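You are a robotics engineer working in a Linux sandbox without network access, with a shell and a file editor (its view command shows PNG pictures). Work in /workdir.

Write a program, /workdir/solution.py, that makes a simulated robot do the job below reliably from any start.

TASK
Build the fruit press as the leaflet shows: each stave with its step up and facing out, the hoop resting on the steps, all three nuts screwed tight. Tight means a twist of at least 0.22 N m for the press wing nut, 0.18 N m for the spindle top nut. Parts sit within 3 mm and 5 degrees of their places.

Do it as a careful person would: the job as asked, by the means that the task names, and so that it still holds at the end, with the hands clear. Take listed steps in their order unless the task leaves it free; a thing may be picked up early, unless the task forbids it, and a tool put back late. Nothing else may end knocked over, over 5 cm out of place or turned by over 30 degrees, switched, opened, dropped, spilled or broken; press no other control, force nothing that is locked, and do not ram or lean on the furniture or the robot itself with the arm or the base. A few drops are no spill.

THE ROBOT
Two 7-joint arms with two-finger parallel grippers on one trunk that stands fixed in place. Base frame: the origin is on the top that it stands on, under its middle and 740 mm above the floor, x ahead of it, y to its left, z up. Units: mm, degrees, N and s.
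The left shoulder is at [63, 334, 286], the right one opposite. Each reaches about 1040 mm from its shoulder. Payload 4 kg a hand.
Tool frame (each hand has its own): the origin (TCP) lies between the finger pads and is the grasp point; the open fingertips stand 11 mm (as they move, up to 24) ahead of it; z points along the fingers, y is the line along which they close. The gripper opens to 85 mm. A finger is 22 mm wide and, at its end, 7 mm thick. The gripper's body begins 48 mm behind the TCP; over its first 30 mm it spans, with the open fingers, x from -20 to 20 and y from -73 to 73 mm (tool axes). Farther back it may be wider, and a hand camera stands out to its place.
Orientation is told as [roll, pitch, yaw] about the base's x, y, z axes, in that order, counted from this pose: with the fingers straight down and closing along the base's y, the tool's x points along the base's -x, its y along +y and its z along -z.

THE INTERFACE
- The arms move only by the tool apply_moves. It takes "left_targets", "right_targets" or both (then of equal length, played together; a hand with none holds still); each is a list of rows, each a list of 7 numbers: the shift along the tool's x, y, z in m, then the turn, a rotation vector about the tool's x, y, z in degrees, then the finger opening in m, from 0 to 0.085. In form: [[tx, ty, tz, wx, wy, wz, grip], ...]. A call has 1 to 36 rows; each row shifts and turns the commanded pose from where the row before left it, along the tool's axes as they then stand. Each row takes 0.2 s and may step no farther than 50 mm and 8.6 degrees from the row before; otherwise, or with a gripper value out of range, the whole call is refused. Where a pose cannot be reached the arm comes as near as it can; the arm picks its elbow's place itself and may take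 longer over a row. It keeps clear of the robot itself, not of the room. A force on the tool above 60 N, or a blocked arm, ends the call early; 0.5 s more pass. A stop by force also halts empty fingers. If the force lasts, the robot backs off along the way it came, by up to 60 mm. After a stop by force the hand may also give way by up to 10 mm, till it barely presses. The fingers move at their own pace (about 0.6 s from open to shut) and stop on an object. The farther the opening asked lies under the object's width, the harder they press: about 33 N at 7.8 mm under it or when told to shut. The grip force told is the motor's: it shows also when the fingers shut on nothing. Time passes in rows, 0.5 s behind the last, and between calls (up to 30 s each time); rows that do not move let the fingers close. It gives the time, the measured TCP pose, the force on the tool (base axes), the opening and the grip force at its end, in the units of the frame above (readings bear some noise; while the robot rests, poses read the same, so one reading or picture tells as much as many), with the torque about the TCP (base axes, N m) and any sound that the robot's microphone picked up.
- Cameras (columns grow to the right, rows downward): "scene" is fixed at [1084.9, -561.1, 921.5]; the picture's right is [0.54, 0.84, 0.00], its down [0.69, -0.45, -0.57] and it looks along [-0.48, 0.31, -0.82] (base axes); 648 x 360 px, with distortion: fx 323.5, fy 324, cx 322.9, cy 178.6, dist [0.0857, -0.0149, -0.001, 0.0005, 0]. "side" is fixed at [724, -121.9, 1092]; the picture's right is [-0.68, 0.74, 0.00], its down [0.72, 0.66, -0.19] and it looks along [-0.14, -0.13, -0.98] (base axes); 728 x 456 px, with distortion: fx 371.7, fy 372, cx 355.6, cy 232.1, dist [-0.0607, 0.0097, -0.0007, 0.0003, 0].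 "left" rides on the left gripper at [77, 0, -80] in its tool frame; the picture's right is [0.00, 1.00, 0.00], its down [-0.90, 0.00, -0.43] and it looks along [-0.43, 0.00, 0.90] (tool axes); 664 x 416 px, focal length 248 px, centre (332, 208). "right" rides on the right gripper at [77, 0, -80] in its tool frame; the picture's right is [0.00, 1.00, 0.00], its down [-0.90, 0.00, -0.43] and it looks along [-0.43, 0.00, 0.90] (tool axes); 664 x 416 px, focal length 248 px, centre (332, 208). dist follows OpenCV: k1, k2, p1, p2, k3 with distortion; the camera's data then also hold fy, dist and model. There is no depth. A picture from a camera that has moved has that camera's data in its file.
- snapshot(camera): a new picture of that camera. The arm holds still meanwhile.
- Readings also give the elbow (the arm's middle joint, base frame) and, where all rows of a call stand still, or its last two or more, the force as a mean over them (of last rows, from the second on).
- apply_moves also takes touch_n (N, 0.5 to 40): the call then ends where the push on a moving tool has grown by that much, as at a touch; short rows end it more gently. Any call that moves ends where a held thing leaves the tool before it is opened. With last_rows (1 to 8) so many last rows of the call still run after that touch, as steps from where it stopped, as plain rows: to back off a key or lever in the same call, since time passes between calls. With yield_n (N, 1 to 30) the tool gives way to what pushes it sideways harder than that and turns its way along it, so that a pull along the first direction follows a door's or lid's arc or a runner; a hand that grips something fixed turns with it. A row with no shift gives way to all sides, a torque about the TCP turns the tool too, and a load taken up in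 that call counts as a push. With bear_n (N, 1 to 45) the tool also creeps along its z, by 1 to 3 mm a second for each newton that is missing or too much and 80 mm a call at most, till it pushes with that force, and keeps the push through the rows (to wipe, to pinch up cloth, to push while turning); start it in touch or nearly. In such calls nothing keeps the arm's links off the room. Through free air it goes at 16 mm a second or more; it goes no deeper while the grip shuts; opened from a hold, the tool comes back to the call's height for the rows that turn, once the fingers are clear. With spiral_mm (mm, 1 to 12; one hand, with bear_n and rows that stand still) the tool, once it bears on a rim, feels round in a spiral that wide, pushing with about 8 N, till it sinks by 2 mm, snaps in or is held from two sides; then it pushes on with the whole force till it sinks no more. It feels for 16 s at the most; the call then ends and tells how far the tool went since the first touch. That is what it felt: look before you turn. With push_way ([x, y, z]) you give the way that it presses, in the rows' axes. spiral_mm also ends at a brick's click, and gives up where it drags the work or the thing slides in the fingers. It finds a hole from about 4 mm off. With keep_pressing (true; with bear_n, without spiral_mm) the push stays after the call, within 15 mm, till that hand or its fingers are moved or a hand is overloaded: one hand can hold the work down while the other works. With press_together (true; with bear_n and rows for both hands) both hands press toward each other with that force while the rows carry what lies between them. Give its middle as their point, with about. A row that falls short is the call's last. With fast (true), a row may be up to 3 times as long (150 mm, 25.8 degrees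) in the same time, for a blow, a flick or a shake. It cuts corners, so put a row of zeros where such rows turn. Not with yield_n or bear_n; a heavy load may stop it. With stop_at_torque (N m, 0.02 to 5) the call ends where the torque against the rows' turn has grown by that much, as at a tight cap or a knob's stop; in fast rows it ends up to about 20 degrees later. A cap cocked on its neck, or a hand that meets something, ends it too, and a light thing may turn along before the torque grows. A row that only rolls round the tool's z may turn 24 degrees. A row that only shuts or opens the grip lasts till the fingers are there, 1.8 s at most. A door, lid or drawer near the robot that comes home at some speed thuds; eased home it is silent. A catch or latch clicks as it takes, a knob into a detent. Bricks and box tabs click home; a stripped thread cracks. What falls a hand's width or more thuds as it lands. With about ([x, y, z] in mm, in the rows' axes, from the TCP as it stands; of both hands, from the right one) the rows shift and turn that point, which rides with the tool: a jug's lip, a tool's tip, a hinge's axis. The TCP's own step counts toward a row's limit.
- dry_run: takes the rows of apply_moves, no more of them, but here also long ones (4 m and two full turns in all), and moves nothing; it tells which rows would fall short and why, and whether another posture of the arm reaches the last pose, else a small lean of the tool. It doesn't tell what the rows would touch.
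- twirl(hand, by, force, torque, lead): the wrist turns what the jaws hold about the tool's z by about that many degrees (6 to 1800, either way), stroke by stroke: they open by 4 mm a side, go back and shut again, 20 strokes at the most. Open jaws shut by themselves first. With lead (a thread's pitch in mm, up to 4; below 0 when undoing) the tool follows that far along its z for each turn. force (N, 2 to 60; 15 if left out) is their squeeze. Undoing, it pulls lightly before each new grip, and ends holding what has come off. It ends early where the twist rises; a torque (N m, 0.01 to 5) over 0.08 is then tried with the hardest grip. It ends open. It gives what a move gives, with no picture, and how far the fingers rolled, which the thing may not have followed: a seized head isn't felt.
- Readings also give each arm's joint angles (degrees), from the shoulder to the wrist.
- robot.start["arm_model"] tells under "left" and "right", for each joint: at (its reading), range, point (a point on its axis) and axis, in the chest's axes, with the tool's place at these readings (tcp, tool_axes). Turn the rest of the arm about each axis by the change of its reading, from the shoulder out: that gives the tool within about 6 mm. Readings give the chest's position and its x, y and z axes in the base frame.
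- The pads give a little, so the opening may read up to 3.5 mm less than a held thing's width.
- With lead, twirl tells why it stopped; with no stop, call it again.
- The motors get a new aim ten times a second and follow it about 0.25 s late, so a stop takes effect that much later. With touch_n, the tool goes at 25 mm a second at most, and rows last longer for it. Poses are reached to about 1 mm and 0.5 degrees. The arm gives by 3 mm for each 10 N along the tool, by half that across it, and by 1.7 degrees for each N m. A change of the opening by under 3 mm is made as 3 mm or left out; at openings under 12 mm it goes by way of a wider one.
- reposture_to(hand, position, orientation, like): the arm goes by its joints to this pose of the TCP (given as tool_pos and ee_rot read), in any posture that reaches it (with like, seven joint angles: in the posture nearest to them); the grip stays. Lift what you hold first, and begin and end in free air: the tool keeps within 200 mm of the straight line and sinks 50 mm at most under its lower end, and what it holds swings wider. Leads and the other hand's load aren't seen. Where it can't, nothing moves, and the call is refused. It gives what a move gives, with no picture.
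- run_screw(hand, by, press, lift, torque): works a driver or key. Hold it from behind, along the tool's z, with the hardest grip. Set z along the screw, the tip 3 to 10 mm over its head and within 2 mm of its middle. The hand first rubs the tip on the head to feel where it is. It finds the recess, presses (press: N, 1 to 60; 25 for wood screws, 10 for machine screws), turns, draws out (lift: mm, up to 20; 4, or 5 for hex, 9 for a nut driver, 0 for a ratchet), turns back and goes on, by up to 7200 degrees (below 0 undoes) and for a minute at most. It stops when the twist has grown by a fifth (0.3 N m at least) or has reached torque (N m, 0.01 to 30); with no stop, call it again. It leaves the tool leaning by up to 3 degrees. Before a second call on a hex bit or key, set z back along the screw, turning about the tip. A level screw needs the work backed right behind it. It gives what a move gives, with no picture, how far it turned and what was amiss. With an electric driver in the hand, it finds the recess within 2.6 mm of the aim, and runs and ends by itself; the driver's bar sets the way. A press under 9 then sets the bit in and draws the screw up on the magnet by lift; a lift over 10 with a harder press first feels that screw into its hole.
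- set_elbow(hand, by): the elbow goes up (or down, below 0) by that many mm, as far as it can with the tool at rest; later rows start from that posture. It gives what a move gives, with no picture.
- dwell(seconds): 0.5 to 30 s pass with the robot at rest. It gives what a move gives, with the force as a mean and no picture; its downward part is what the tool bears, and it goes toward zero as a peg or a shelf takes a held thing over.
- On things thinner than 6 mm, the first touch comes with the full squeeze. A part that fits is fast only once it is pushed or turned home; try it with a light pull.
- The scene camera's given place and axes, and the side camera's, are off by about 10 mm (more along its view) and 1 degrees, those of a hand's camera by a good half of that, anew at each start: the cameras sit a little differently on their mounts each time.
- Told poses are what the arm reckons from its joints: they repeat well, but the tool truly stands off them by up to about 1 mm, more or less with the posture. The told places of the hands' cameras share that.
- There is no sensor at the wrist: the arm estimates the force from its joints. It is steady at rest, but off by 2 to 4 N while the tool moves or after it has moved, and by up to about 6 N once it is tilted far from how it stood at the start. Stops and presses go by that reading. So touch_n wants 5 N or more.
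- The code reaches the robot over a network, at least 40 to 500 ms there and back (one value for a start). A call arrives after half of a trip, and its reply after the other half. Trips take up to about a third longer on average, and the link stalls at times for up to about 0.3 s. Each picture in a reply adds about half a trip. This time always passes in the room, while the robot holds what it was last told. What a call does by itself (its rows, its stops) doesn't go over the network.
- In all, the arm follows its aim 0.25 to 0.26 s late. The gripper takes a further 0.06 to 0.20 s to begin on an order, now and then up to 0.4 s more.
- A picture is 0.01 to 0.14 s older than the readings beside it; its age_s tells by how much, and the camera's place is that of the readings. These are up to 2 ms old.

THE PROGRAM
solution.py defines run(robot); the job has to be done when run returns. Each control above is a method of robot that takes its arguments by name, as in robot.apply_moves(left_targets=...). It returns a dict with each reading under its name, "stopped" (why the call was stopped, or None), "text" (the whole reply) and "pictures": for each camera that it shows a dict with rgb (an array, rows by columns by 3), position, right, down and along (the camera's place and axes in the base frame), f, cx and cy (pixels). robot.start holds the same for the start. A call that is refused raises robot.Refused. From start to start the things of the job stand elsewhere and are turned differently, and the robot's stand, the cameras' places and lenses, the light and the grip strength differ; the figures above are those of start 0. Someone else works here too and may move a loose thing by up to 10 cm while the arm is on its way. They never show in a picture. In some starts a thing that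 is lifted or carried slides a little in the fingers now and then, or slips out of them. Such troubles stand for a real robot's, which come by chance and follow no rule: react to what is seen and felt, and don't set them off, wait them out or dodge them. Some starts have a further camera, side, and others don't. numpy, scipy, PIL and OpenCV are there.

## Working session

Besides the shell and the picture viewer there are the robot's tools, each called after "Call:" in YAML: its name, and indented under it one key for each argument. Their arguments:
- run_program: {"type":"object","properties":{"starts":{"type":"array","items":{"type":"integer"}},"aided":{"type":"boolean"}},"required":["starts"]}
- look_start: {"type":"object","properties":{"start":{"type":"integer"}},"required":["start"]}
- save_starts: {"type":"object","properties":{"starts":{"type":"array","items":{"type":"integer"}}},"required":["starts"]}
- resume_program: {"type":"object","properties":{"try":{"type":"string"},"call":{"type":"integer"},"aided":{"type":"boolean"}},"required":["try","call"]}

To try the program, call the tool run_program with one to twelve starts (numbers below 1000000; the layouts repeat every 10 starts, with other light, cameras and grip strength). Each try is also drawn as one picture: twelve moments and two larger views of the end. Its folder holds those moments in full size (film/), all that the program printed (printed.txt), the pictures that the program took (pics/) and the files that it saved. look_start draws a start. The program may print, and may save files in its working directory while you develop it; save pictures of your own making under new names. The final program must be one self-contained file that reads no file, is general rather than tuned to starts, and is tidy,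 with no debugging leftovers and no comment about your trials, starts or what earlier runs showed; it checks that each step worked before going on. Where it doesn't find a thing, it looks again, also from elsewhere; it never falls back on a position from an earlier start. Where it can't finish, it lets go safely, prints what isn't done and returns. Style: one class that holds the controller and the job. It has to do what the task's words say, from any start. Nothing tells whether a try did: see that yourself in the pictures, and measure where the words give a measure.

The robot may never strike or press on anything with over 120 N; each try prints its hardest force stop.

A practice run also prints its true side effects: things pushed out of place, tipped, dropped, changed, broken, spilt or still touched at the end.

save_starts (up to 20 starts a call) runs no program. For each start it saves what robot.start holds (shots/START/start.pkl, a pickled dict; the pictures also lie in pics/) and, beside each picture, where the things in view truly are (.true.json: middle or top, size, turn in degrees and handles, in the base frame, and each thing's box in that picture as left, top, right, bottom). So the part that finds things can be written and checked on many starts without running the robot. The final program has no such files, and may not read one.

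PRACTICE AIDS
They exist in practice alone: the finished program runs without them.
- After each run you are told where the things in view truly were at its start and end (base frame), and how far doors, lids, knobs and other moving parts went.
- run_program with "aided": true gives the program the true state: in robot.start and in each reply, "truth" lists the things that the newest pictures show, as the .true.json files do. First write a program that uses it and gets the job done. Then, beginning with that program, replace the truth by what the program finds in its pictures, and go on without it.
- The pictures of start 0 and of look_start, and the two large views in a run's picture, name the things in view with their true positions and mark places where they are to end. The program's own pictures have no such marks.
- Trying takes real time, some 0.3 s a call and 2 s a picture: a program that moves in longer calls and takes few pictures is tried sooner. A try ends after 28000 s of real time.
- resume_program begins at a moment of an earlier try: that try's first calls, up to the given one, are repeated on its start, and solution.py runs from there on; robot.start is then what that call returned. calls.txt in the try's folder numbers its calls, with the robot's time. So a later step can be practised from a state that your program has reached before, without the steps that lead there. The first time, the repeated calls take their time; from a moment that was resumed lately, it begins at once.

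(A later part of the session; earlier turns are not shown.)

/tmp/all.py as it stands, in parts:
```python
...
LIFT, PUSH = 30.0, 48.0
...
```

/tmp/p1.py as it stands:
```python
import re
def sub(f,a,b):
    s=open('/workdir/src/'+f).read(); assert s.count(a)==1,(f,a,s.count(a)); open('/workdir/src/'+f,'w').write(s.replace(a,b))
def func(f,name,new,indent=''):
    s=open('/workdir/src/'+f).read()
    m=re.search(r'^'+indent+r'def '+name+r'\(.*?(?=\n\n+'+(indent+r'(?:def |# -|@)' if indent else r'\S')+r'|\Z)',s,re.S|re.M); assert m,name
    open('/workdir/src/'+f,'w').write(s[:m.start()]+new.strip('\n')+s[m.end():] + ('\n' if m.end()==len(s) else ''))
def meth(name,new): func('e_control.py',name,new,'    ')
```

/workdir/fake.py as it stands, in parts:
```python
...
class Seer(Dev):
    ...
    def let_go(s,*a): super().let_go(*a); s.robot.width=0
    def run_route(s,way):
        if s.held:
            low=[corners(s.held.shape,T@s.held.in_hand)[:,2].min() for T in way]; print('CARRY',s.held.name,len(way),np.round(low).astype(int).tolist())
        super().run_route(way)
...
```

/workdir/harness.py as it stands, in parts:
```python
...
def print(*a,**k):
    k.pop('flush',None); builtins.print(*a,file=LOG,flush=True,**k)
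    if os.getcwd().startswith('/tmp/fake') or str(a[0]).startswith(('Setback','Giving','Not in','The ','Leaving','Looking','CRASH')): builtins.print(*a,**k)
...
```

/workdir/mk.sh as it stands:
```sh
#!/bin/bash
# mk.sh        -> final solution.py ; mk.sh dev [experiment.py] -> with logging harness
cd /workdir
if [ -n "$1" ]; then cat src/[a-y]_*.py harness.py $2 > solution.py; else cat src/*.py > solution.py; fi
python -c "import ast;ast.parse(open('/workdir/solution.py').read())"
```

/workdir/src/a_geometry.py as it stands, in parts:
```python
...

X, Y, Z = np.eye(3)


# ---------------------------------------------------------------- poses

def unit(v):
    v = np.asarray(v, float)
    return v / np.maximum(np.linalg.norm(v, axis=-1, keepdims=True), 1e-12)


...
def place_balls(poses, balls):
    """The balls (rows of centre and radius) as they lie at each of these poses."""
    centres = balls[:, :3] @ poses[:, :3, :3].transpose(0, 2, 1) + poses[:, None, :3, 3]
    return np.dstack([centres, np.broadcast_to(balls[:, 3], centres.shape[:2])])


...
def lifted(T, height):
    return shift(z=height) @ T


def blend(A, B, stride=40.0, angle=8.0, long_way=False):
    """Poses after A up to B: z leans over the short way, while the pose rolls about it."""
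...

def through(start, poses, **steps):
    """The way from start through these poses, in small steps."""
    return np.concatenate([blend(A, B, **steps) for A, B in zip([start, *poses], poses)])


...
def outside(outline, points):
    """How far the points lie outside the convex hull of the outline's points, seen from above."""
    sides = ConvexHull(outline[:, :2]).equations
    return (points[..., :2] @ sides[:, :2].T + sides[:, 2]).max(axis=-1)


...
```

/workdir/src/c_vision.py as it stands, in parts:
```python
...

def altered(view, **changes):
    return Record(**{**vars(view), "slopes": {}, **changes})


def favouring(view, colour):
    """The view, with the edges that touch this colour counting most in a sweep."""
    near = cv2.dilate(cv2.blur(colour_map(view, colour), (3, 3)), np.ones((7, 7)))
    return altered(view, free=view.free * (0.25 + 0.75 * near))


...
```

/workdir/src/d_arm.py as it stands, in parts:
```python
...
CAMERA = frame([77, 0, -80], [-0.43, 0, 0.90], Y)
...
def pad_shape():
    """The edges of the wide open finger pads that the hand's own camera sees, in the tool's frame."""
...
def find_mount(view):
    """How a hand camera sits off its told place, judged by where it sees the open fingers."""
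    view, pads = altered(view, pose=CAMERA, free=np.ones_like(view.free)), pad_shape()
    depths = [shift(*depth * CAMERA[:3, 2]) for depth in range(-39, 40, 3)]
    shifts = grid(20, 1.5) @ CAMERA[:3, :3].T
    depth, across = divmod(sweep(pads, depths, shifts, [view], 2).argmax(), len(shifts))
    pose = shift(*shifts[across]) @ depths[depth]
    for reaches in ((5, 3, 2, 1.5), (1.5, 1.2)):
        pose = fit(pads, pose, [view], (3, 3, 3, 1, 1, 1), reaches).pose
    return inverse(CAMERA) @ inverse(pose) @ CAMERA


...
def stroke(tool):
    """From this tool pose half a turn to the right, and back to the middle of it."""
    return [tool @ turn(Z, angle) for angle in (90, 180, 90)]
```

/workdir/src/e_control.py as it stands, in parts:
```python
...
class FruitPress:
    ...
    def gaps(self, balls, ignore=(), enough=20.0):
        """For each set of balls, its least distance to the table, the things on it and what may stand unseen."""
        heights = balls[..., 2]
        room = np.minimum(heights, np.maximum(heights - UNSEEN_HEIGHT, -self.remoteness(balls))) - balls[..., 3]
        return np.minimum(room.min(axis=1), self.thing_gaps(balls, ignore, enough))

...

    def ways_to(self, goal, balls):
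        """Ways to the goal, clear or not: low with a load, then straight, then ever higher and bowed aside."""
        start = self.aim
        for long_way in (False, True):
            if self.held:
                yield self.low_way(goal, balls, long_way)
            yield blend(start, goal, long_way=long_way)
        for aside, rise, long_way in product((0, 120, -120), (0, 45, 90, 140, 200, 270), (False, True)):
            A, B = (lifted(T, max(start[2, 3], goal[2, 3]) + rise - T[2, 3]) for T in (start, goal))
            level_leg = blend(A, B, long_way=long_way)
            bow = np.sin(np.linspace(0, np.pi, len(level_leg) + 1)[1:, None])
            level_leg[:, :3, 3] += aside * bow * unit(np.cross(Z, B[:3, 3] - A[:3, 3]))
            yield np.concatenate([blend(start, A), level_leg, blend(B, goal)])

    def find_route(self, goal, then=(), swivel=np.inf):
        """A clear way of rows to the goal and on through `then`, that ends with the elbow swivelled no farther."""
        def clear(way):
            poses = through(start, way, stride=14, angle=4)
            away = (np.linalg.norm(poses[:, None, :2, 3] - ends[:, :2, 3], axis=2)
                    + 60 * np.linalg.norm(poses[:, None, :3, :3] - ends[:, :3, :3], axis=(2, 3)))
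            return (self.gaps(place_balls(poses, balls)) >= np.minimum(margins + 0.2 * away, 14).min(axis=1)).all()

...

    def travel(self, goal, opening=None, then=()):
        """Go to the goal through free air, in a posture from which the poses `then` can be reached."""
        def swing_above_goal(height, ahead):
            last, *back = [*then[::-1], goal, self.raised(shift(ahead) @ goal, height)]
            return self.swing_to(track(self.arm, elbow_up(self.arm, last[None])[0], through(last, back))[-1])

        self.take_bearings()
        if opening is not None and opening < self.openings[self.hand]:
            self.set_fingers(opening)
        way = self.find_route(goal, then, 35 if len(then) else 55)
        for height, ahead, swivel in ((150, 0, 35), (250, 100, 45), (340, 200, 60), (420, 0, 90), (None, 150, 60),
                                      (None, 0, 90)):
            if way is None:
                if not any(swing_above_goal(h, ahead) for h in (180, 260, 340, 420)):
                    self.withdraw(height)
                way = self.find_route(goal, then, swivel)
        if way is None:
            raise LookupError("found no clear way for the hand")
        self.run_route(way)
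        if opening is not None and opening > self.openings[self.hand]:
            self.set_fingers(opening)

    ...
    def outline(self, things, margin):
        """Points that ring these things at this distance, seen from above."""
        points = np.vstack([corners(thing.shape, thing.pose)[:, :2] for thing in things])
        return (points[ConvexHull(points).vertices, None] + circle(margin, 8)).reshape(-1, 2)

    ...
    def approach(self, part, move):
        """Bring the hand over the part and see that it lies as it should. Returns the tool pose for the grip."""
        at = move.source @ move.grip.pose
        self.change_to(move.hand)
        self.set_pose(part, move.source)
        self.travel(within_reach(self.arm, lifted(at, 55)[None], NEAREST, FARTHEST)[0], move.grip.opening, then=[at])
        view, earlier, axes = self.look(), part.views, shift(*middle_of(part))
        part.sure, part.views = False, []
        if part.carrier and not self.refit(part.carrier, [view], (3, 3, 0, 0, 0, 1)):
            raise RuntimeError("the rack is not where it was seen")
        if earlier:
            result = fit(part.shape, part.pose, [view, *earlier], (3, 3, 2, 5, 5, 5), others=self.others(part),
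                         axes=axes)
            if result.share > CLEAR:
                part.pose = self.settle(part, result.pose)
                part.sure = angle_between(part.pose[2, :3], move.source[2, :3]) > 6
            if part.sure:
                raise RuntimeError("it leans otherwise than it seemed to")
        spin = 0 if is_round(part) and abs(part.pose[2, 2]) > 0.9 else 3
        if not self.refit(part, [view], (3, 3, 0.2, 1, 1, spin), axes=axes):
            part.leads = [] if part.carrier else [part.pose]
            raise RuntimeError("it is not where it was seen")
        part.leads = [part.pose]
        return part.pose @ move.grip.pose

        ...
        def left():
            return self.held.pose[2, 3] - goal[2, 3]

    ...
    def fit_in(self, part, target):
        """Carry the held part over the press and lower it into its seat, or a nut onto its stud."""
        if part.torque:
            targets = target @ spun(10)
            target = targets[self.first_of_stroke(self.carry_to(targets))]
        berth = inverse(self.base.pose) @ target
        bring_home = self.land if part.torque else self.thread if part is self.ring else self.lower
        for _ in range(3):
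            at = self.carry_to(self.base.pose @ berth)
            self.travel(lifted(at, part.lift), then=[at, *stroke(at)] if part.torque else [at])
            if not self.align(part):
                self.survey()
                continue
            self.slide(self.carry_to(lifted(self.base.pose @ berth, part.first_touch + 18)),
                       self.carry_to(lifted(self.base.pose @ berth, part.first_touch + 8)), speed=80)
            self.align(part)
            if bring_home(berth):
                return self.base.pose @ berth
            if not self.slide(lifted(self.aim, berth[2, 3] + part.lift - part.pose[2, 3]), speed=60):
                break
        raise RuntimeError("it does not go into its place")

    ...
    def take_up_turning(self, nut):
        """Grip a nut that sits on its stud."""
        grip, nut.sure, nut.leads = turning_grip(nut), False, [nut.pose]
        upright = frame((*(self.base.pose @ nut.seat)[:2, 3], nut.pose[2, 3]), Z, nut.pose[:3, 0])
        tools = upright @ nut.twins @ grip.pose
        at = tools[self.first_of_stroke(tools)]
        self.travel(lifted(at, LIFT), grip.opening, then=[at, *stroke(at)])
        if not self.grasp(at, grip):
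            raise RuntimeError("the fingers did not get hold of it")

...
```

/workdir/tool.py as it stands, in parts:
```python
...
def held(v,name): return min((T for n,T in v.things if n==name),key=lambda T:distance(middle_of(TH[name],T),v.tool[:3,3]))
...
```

```bash
cd /workdir && export OMP_NUM_THREADS=1 && python - <<'E'
exec(open('/tmp/p1.py').read())
sub('c_vision.py','''def altered(view, **changes):
    return Record(**{**vars(view), "slopes": {}, **changes})


''','')
sub('c_vision.py','return altered(view, free=view.free * (0.25 + 0.75 * near))','return altered(view, free=view.free * (0.25 + 0.75 * near), slopes={})')
sub('d_arm.py','view, pads = altered(view, pose=CAMERA, free=np.ones_like(view.free)), pad_shape()','view, pads = altered(view, pose=CAMERA, free=np.ones_like(view.free), slopes={}), pad_shape()')
sub('a_geometry.py','''X, Y, Z = np.eye(3)

''','''X, Y, Z = np.eye(3)


def altered(record, **changes):
    return Record(**{**vars(record), **changes})

''')
sub('e_control.py','''    def travel(self, goal, opening=None, then=()):
        """Go to the goal through free air, in a posture from which the poses `then` can be reached."""''','''    def travel(self, goal, opening=None, then=(), swivel=60):
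        """Go to the goal through free air, in a posture from which the poses `then` can be reached.

        The elbow is to end swivelled no farther than that. Where there is no such way, the hand starts from higher up.
        """''')
sub('e_control.py','''        way = self.find_route(goal, then, 35 if len(then) else 55)
        for height, ahead, swivel in ((150, 0, 35), (250, 100, 45), (340, 200, 60), (420, 0, 90), (None, 150, 60),
                                      (None, 0, 90)):''','''        way = self.find_route(goal, then, swivel)
        for height, ahead, allowed in ((150, 0, 35), (250, 100, 45), (340, 200, 60), (420, 0, 90), (None, 150, 60),
                                       (None, 0, 90)):''')
sub('e_control.py','''                way = self.find_route(goal, then, swivel)
        if way is None:''','''                way = self.find_route(goal, then, max(swivel, allowed))
        if way is None:''')
sub('e_control.py','''move.grip.opening, then=[at])''','''move.grip.opening, [at], 35)''')
sub('e_control.py','''            self.travel(lifted(at, part.lift), then=[at, *stroke(at)] if part.torque else [at])
''','''            then, swivel = ([at, *stroke(at)], 35) if part.torque else ([at], 60)
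            self.travel(lifted(at, part.lift), None, then, swivel)
''')
sub('e_control.py','''self.travel(lifted(at, LIFT), grip.opening, then=[at, *stroke(at)])''','''self.travel(lifted(at, LIFT), grip.opening, [at, *stroke(at)], 35)''')
E
grep -n "travel(" src/*.py; ./mk.sh dev && time python fake.py 0 > /tmp/f0.txt 2>&1; grep -E "CARRY|PLAN|Setback|Giving|The press|Not in|Error|Trace" /tmp/f0.txt | cut -c1-180; grep -c '!!' /tmp/f0.txt; grep "fit_in.travel\|set_down.travel" /tmp/f0.txt | sed -e 's/.*J //' | tr '\n' ' '
```

```text
src/e_control.py:240:    def travel(self, goal, opening=None, then=(), swivel=60):
src/e_control.py:268:            self.travel(rest_pose(self.arm))
src/e_control.py:363:                    self.travel(place.pose, WIDE)
src/e_control.py:380:                self.travel(pose, None if self.held else WIDE)
src/e_control.py:447:            self.travel(self.raised(self.aim, 400))
src/e_control.py:741:        self.travel(within_reach(self.arm, lifted(at, 55)[None], NEAREST, FARTHEST)[0], move.grip.opening, [at], 35)
src/e_control.py:824:        self.travel(self.carry_to(lifted(target, LIFT)), then=[self.carry_to(target)])
src/e_control.py:952:            self.travel(lifted(at, part.lift), None, then, swivel)
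src/e_control.py:1029:        self.travel(lifted(at, LIFT), grip.opening, [at, *stroke(at)], 35)
src/e_control.py:1094:        self.travel(rest_pose(self.arm))
PLAN ring right final True score -0.7 w24.5 grip [19.0, 47.2, 30.8] rpy [-0.0, 10.0, -18.0] tilt 10->10 to [557.4, -174.4, 30.0] rpy [0.0, 0.0, -175.2] 3.4s
CARRY ring 17 [38, 62, 96, 129, 163, 196, 230, 230, 230, 230, 230, 230, 230, 230, 230, 230, 220]
PLAN stave right final True score 0.2 w12 grip [5.6, 0.0, 88.9] rpy [0.0, -32.0, 180.0] tilt 32->32 to [603.5, -155.0, 30.0] rpy [0.0, 0.0, 112.8] 0.7s
CARRY stave 23 [70, 102, 134, 133, 133, 133, 132, 132, 133, 133, 133, 161, 189, 217, 229, 228, 228, 229, 205, 205, 206, 173, 140]
PLAN stave right final True score 2.6 w12 grip [0.3, 0.0, 82.5] rpy [0.0, 8.0, 0.0] tilt 8->8 to [553.2, -124.6, 30.0] rpy [0.0, 0.0, -175.2] 1.0s
CARRY stave 28 [70, 102, 134, 134, 134, 133, 133, 133, 133, 133, 133, 133, 133, 133, 133, 133, 133, 169, 205, 217, 217, 217, 181, 161, 140, 140, 140, 140]
PLAN stave left final True score -1.3 w12 grip [-0.3, 0.0, 82.5] rpy [0.0, -8.0, 0.0] tilt 8->8 to [508.7, -163.0, 30.0] rpy [0.0, 0.0, -103.2] 0.8s
CARRY stave 38 [50, 50, 50, 50, 61, 97, 133, 133, 133, 133, 133, 133, 133, 133, 133, 133, 134, 134, 134, 134, 133, 133, 133, 133, 133, 157, 181, 217, 229, 229, 229, 229, 230, 230, 
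PLAN stave left final True score 0.3 w12 grip [1.5, 0.0, 90.4] rpy [0.0, 8.0, 0.0] tilt 8->8 to [583.3, -131.6, 30.0] rpy [0.0, 0.0, 148.8] 0.5s
CARRY stave 25 [50, 50, 50, 49, 61, 61, 100, 139, 178, 217, 229, 229, 229, 229, 229, 229, 217, 187, 157, 157, 157, 158, 158, 158, 140]
PLAN stave left final True score 2.4 w12 grip [0.0, 0.0, 82.5] rpy [0.0, 0.0, 0.0] tilt 0->0 to [524.7, -136.6, 30.0] rpy [0.0, 0.0, -139.2] 0.6s
CARRY stave 33 [66, 94, 122, 134, 134, 134, 134, 134, 134, 134, 134, 134, 134, 134, 134, 134, 134, 134, 134, 134, 134, 170, 206, 218, 218, 218, 206, 182, 170, 158, 158, 158, 140]
PLAN stave right final True score -3.1 w12 grip [4.3, 0.0, 81.9] rpy [0.0, -8.0, 180.0] tilt 8->8 to [511.3, -193.8, 30.0] rpy [0.0, 0.0, -67.2] 0.6s
CARRY stave 17 [70, 102, 134, 134, 134, 134, 134, 134, 134, 162, 190, 218, 230, 230, 230, 185, 140]
PLAN stave right final True score 2.3 w12 grip [0.7, 0.0, 82.4] rpy [0.0, -16.0, 180.0] tilt 16->16 to [561.6, -224.2, 30.0] rpy [0.0, 0.0, 4.8] 0.6s
CARRY stave 17 [50, 50, 78, 106, 134, 134, 134, 134, 134, 134, 134, 134, 146, 146, 146, 146, 140]
PLAN stave right final True score 1.4 w12 grip [-4.3, 0.0, 81.9] rpy [0.0, -8.0, 0.0] tilt 8->8 to [606.1, -185.8, 30.0] rpy [0.0, 0.0, 76.8] 0.6s
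CARRY stave 41 [50, 50, 50, 50, 49, 49, 73, 109, 121, 145, 169, 193, 217, 229, 229, 229, 229, 229, 229, 229, 229, 229, 229, 217, 205, 205, 205, 205, 205, 205, 205, 205, 205, 205, 2
PLAN stave right final True score 1.7 w12 grip [0.0, 0.0, 90.5] rpy [0.0, 0.0, 180.0] tilt 0->0 to [531.5, -217.2, 30.0] rpy [0.0, 0.0, -31.2] 0.5s
CARRY stave 14 [50, 50, 50, 50, 68, 86, 104, 122, 122, 140, 158, 158, 158, 140]
PLAN stave right final True score 1.3 w12 grip [0.0, 0.0, 90.5] rpy [0.0, 0.0, 0.0] tilt 0->0 to [590.1, -212.2, 30.0] rpy [0.0, 0.0, 40.8] 0.5s
CARRY stave 48 [76, 115, 153, 192, 230, 230, 230, 230, 230, 230, 230, 230, 230, 230, 230, 230, 230, 230, 230, 230, 230, 230, 230, 230, 230, 230, 230, 230, 230, 230, 230, 230, 230, 
PLAN hoop right final True score 3.4 w4 grip [53.5, 0.0, 33.9] rpy [0.0, 0.0, -90.0] tilt 0->0 to [557.4, -174.4, 125.0] rpy [0.0, 0.0, 164.8] 1.9s
CARRY hoop 17 [38, 38, 62, 74, 92, 110, 140, 170, 200, 230, 230, 230, 230, 230, 230, 230, 213]
PLAN plunger right final False score -5.5 w26 grip [6.5, 0.0, 89.7] rpy [0.0, -40.0, 180.0] tilt 40->40 to [457.4, 45.6, 0.0] rpy [0.0, 0.0, 160.0] 1.5s
CARRY plunger 26 [42, 42, 42, 54, 84, 114, 114, 114, 114, 114, 114, 114, 114, 114, 132, 150, 174, 174, 174, 162, 129, 96, 63, 30, 30, 30]
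PLAN plunger right final True score 1.9 w26 grip [0.0, 0.0, 97.0] rpy [0.0, 0.0, 0.0] tilt 0->0 to [557.4, -174.4, 30.0] rpy [0.0, 0.0, 64.8] 1.9s
CARRY plunger 17 [30, 30, 30, 30, 48, 66, 102, 138, 174, 174, 174, 174, 174, 174, 194, 215, 215]
PLAN beam right final True score 4.5 w10 grip [0.0, 0.0, 86.0] rpy [0.0, 0.0, 0.0] tilt 0->0 to [557.4, -174.4, 170.0] rpy [0.0, 0.0, -175.2] 0.3s
CARRY beam 17 [77, 89, 89, 89, 117, 145, 173, 185, 185, 209, 233, 233, 233, 221, 203, 185, 182]
PLAN wing nut right final False score -11.1 w42 grip [0.0, 20.1, 22.6] rpy [0.0, 50.0, 90.0] tilt 40->32 to [457.4, 45.6, 2.7] rpy [18.0, 0.0, -150.0] 8.0s
CARRY wing nut 22 [30, 61, 93, 124, 141, 158, 181, 205, 228, 227, 226, 226, 203, 171, 139, 107, 84, 61, 45, 28, 30, 30]
PLAN wing nut right final True score 4.3 w42 grip [0.0, 0.0, 28.9] rpy [0.0, 0.0, -90.0] tilt 18->0 to [475.7, -181.3, 186.0] rpy [0.0, 0.0, 4.8] 1.6s
CARRY wing nut 6 [311, 277, 243, 243, 243, 231]
PLAN wing nut right final False score -25.1 w11 grip [11.7, 24.8, 5.5] rpy [90.0, 0.0, 140.0] tilt 42->40 to [259.3, -259.6, 26.3] rpy [90.0, 0.0, 90.0] 28.8s
CARRY wing nut 19 [42, 41, 52, 50, 49, 60, 60, 60, 60, 61, 61, 63, 63, 52, 52, 52, 53, 54, 47]
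PLAN wing nut right final False score -4.9 w42 grip [0.0, 10.6, 28.1] rpy [0.0, 40.0, 90.0] tilt 50->40 to [377.4, 45.6, 0.0] rpy [0.0, 0.0, 60.0] 8.9s
CARRY wing nut 24 [81, 114, 148, 181, 214, 248, 244, 241, 239, 237, 235, 234, 233, 233, 234, 235, 237, 239, 204, 169, 134, 100, 65, 30]
PLAN wing nut right final True score 4.5 w42 grip [0.0, 0.0, 28.9] rpy [0.0, 0.0, -90.0] tilt 0->0 to [639.1, -167.5, 186.0] rpy [0.0, 0.0, 4.8] 2.0s
CARRY wing nut 19 [30, 30, 30, 30, 30, 30, 54, 84, 114, 138, 162, 174, 204, 234, 246, 246, 246, 234, 231]
PLAN bar right final True score -1.7 w27.6 grip [-5.7, 0.0, 27.2] rpy [0.0, -15.0, 0.0] tilt 15->15 to [557.4, -174.4, 230.5] rpy [0.0, 0.0, -175.2] 0.4s
CARRY bar 19 [48, 48, 48, 48, 48, 72, 102, 132, 156, 180, 204, 228, 240, 264, 276, 288, 288, 288, 275]
PLAN top nut right final False score -6.4 w27 grip [-7.8, 0.0, 28.7] rpy [0.0, 45.0, 180.0] tilt 38->45 to [457.4, 45.6, 0.0] rpy [0.0, 0.0, -30.0] 4.3s
CARRY top nut 7 [38, 38, 38, 65, 92, 119, 119]
CARRY top nut 17 [311, 285, 258, 234, 196, 157, 119, 80, 42, 42, 42, 42, 42, 42, 42, 42, 30]
PLAN top nut right final True score 4.7 w27 grip [0.0, 0.0, 29.0] rpy [0.0, 0.0, 0.0] tilt 0->0 to [557.4, -174.4, 242.5] rpy [0.0, 0.0, -55.2] 5.9s
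CARRY top nut 18 [42, 42, 42, 42, 42, 54, 66, 102, 138, 174, 186, 214, 242, 270, 294, 294, 294, 287]
The press is built and its three nuts are tight.
28
[-14  28 -45  90  29  64 -51] [ 10  55 -59  65  70 102  51] [ 43  31  31  85 -15  61  -6] [  57   50   48   35  -44  101 -109] [  59   55   48   43  -45   90 -106] [ 53  56  39  37 -31  86   1] [ 58  59  52  36 -43  97 -71] [  1  28 -15  87  -1  67 -81] [  0  46 -24  58  13  94 -16] [ 34  34  43  71 -30  82 -73] [ 34  41  46  74 -37  77 -90] [ 38  31  39  86 -20  71 -27] [ 38  27  38  74 -16  85 -68] [  39   42   52   73  -32   80 -128] [  43   28   35   86  -16   72 -111] [60 43 -8 96 59 56 53] [  39   33   41   67  -21   87 -117] [ 31  30  25  67 -13  85  -3] [ 19  51 -10  87 -32  50 118] [  5  22 -21  90   8  70  78] [ 57  38   4 126  26  53  15] [  85   51   17   96   35   50 -129] [21 43 12 51 -8 86 94] [ 29  46  37  45 -25 110   2] [  67   54    0   89   55   59 -137] [24 30 13 65 -6 86 92] 
real	1m54.473s
user	1m52.461s
sys	0m0.640s
```

```bash
cd /workdir && export OMP_NUM_THREADS=1 && python - <<'E'
exec(open('/tmp/p1.py').read())
sub('a_geometry.py','''def through(start, poses, **steps):''','''def bowed(A, B, aside, **steps):
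    """Poses from A to B, whose way bulges this far to its left."""
    poses = np.array([A, *blend(A, B, **steps)])
    poses[:, :3, 3] += aside * np.sin(np.linspace(0, np.pi, len(poses)))[:, None] * unit(np.cross(Z, (B - A)[:3, 3]))
    return poses


def through(start, poses, **steps):''')
meth('low_way','''
    def lowered(self, way, balls):
        """The way, made as low as the things beneath it allow, with a single climb."""
        way, ends, low = way.copy(), way[[0, -1]], np.arange(len(way))
        way[:, 2, 3] = ends[:, 2, 3].min()
        while len(low) and way[:, 2, 3].max() < ends[:, 2, 3].max() + 270:
            low = low[self.gaps(place_balls(way[low], balls), enough=24) < 22]
            way[low, 2, 3] += 12
        heights = ndimage.maximum_filter1d(way[:, 2, 3], 3)
        heights[[0, -1]] = np.maximum(heights[[0, -1]], ends[:, 2, 3])
        way[:, 2, 3] = np.minimum(np.maximum.accumulate(heights), np.maximum.accumulate(heights[::-1])[::-1])
        return np.array([*through(ends[0], way), ends[1]])
''')
meth('ways_to','''
    def ways_to(self, goal, balls):
        """Ways to the goal, clear or not: straight, then ever higher and bowed aside.

        A load is first of all carried low and well within the table, so that it does not get far if it falls.
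        """
        def hazard(way):
            points = (way @ self.held.in_hand)[:, :3, 3]
            return (points[:, 2] + 4 * np.maximum(outside(top, points) + 80, 0)).sum()

        start = self.aim
        for long_way in (False, True):
            if self.held:
                top = self.outline([self.stand, *self.fixtures], 0)
                yield from sorted((self.lowered(bowed(start, goal, aside, stride=30, long_way=long_way), balls)
                                   for aside in (0, 80, -80)), key=hazard)
            yield blend(start, goal, long_way=long_way)
        for aside, rise, long_way in product((0, 120, -120), (0, 45, 90, 140, 200, 270), (False, True)):
            A, B = (lifted(T, max(start[2, 3], goal[2, 3]) + rise - T[2, 3]) for T in (start, goal))
            yield np.concatenate([blend(start, A), bowed(A, B, aside, long_way=long_way)[1:], blend(B, goal)])
''')
s=open('fake.py').read()
s=s.replace("print('CARRY',s.held.name,len(way),np.round(low).astype(int).tolist())","P=way[:,:2,3]; u=P[-1]-P[0]; bow=np.cross(u,P-P[0])/(np.linalg.norm(u)+1e-9); print('CARRY',s.held.name,len(way),'bow',int(bow[np.abs(bow).argmax()]),f'{s.took:.1f}s',np.round(low).astype(int).tolist())")
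s=s.replace("    def run_route(s,way):","    def find_route(s,*a):\n        t=time.time(); r=super().find_route(*a); s.took=time.time()-t; return r\n    def run_route(s,way):")
open('fake.py','w').write(s)
E
./mk.sh dev && time python fake.py 1 > /tmp/f0.txt 2>&1; grep -E "CARRY|Setback|Giving|The press|Not in|Error|Trace" /tmp/f0.txt | cut -c1-200; grep -c '!!' /tmp/f0.txt
```

```text
CARRY ring 28 bow 79 2.5s [38, 45, 64, 60, 69, 100, 131, 163, 197, 194, 191, 214, 237, 236, 236, 225, 215, 217, 219, 222, 225, 228, 231, 234, 237, 239, 230, 220]
CARRY stave 22 bow 79 0.3s [70, 102, 134, 133, 133, 133, 132, 132, 132, 133, 133, 133, 132, 132, 132, 133, 133, 169, 205, 206, 173, 140]
CARRY stave 28 bow 79 0.4s [70, 102, 134, 134, 134, 152, 169, 169, 169, 169, 169, 139, 139, 139, 139, 139, 139, 139, 139, 139, 139, 139, 139, 139, 140, 140, 140, 140]
CARRY stave 37 bow 14 0.9s [50, 50, 50, 50, 61, 97, 133, 133, 133, 133, 133, 133, 133, 133, 133, 133, 134, 134, 134, 133, 133, 133, 133, 133, 169, 193, 217, 229, 229, 229, 229, 230, 230, 230, 230, 185
CARRY stave 22 bow 78 0.5s [50, 80, 110, 134, 133, 133, 133, 133, 133, 133, 133, 133, 133, 133, 133, 145, 157, 157, 158, 158, 158, 140]
CARRY stave 32 bow 79 0.9s [66, 94, 122, 122, 122, 122, 122, 122, 122, 122, 122, 122, 122, 122, 122, 122, 122, 122, 122, 122, 122, 122, 122, 122, 122, 122, 122, 134, 158, 158, 158, 140]
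CARRY stave 16 bow -79 0.3s [70, 102, 134, 134, 134, 134, 134, 134, 134, 134, 134, 170, 206, 206, 173, 140]
CARRY stave 16 bow -79 0.2s [50, 50, 50, 50, 50, 50, 50, 50, 50, 50, 62, 74, 74, 107, 140, 140]
CARRY stave 16 bow -79 0.3s [50, 50, 62, 62, 62, 62, 90, 118, 146, 158, 158, 182, 206, 206, 173, 140]
CARRY stave 13 bow -78 0.2s [50, 50, 50, 50, 50, 50, 62, 74, 102, 130, 158, 158, 140]
CARRY stave 44 bow -79 0.9s [50, 50, 50, 50, 50, 50, 50, 50, 50, 50, 50, 50, 50, 50, 50, 50, 50, 50, 50, 50, 50, 50, 50, 50, 62, 62, 62, 62, 62, 62, 62, 92, 122, 134, 158, 158, 158, 158, 158, 158, 158
CARRY hoop 15 bow 79 0.4s [38, 38, 38, 38, 38, 62, 98, 134, 158, 158, 188, 218, 218, 218, 213]
CARRY plunger 24 bow 0 0.4s [42, 42, 42, 42, 42, 42, 54, 72, 90, 102, 102, 102, 102, 102, 102, 126, 126, 126, 94, 62, 30, 30, 30, 30]
CARRY plunger 16 bow 0 0.3s [30, 30, 30, 48, 66, 98, 130, 162, 174, 174, 174, 174, 174, 194, 215, 215]
CARRY beam 15 bow 79 0.4s [77, 89, 89, 89, 89, 89, 107, 125, 125, 149, 173, 185, 185, 185, 182]
CARRY wing nut 6 bow 0 0.1s [62, 62, 62, 92, 123, 123]
CARRY wing nut 11 bow 0 0.1s [154, 123, 92, 61, 30, 30, 30, 30, 30, 30, 30]
CARRY wing nut 27 bow -119 1.5s [65, 100, 135, 171, 206, 241, 276, 276, 276, 276, 276, 276, 276, 276, 276, 276, 276, 276, 276, 276, 276, 276, 276, 276, 276, 253, 231]
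CARRY wing nut 18 bow 78 0.1s [42, 42, 42, 42, 42, 42, 42, 42, 42, 42, 42, 42, 54, 54, 54, 54, 55, 47]
CARRY wing nut 18 bow 0 0.3s [78, 109, 140, 149, 147, 146, 144, 131, 119, 91, 63, 35, 35, 36, 38, 40, 42, 30]
CARRY wing nut 17 bow 79 0.4s [30, 30, 30, 62, 94, 126, 138, 138, 138, 138, 138, 162, 192, 222, 234, 234, 231]
CARRY bar 3 bow 0 0.4s [66, 94, 122]
CARRY bar 43 bow -119 1.7s [152, 182, 212, 205, 198, 192, 187, 183, 179, 177, 176, 176, 176, 178, 181, 184, 189, 194, 198, 199, 199, 198, 194, 189, 184, 181, 178, 176, 176, 176, 177, 179, 183, 187, 19
CARRY bar 20 bow 0 0.6s [30, 30, 30, 30, 30, 42, 66, 90, 108, 126, 150, 174, 198, 222, 246, 270, 282, 282, 282, 275]
CARRY top nut 26 bow -79 0.5s [41, 41, 41, 41, 41, 41, 41, 41, 41, 41, 41, 41, 41, 53, 77, 89, 113, 137, 137, 137, 106, 74, 42, 42, 42, 30]
CARRY top nut 17 bow 79 0.5s [42, 42, 42, 78, 114, 114, 114, 114, 138, 162, 186, 222, 258, 282, 294, 294, 287]
The press is built and its three nuts are tight.
22
real	2m11.420s
user	2m8.399s
sys	0m0.718s
```

```bash
cd /workdir && rm -rf src_old8 && cp -r src src_old8 && ./mk.sh dev && awk 'length>120' src/*.py | head
```

```text
(no output)
```

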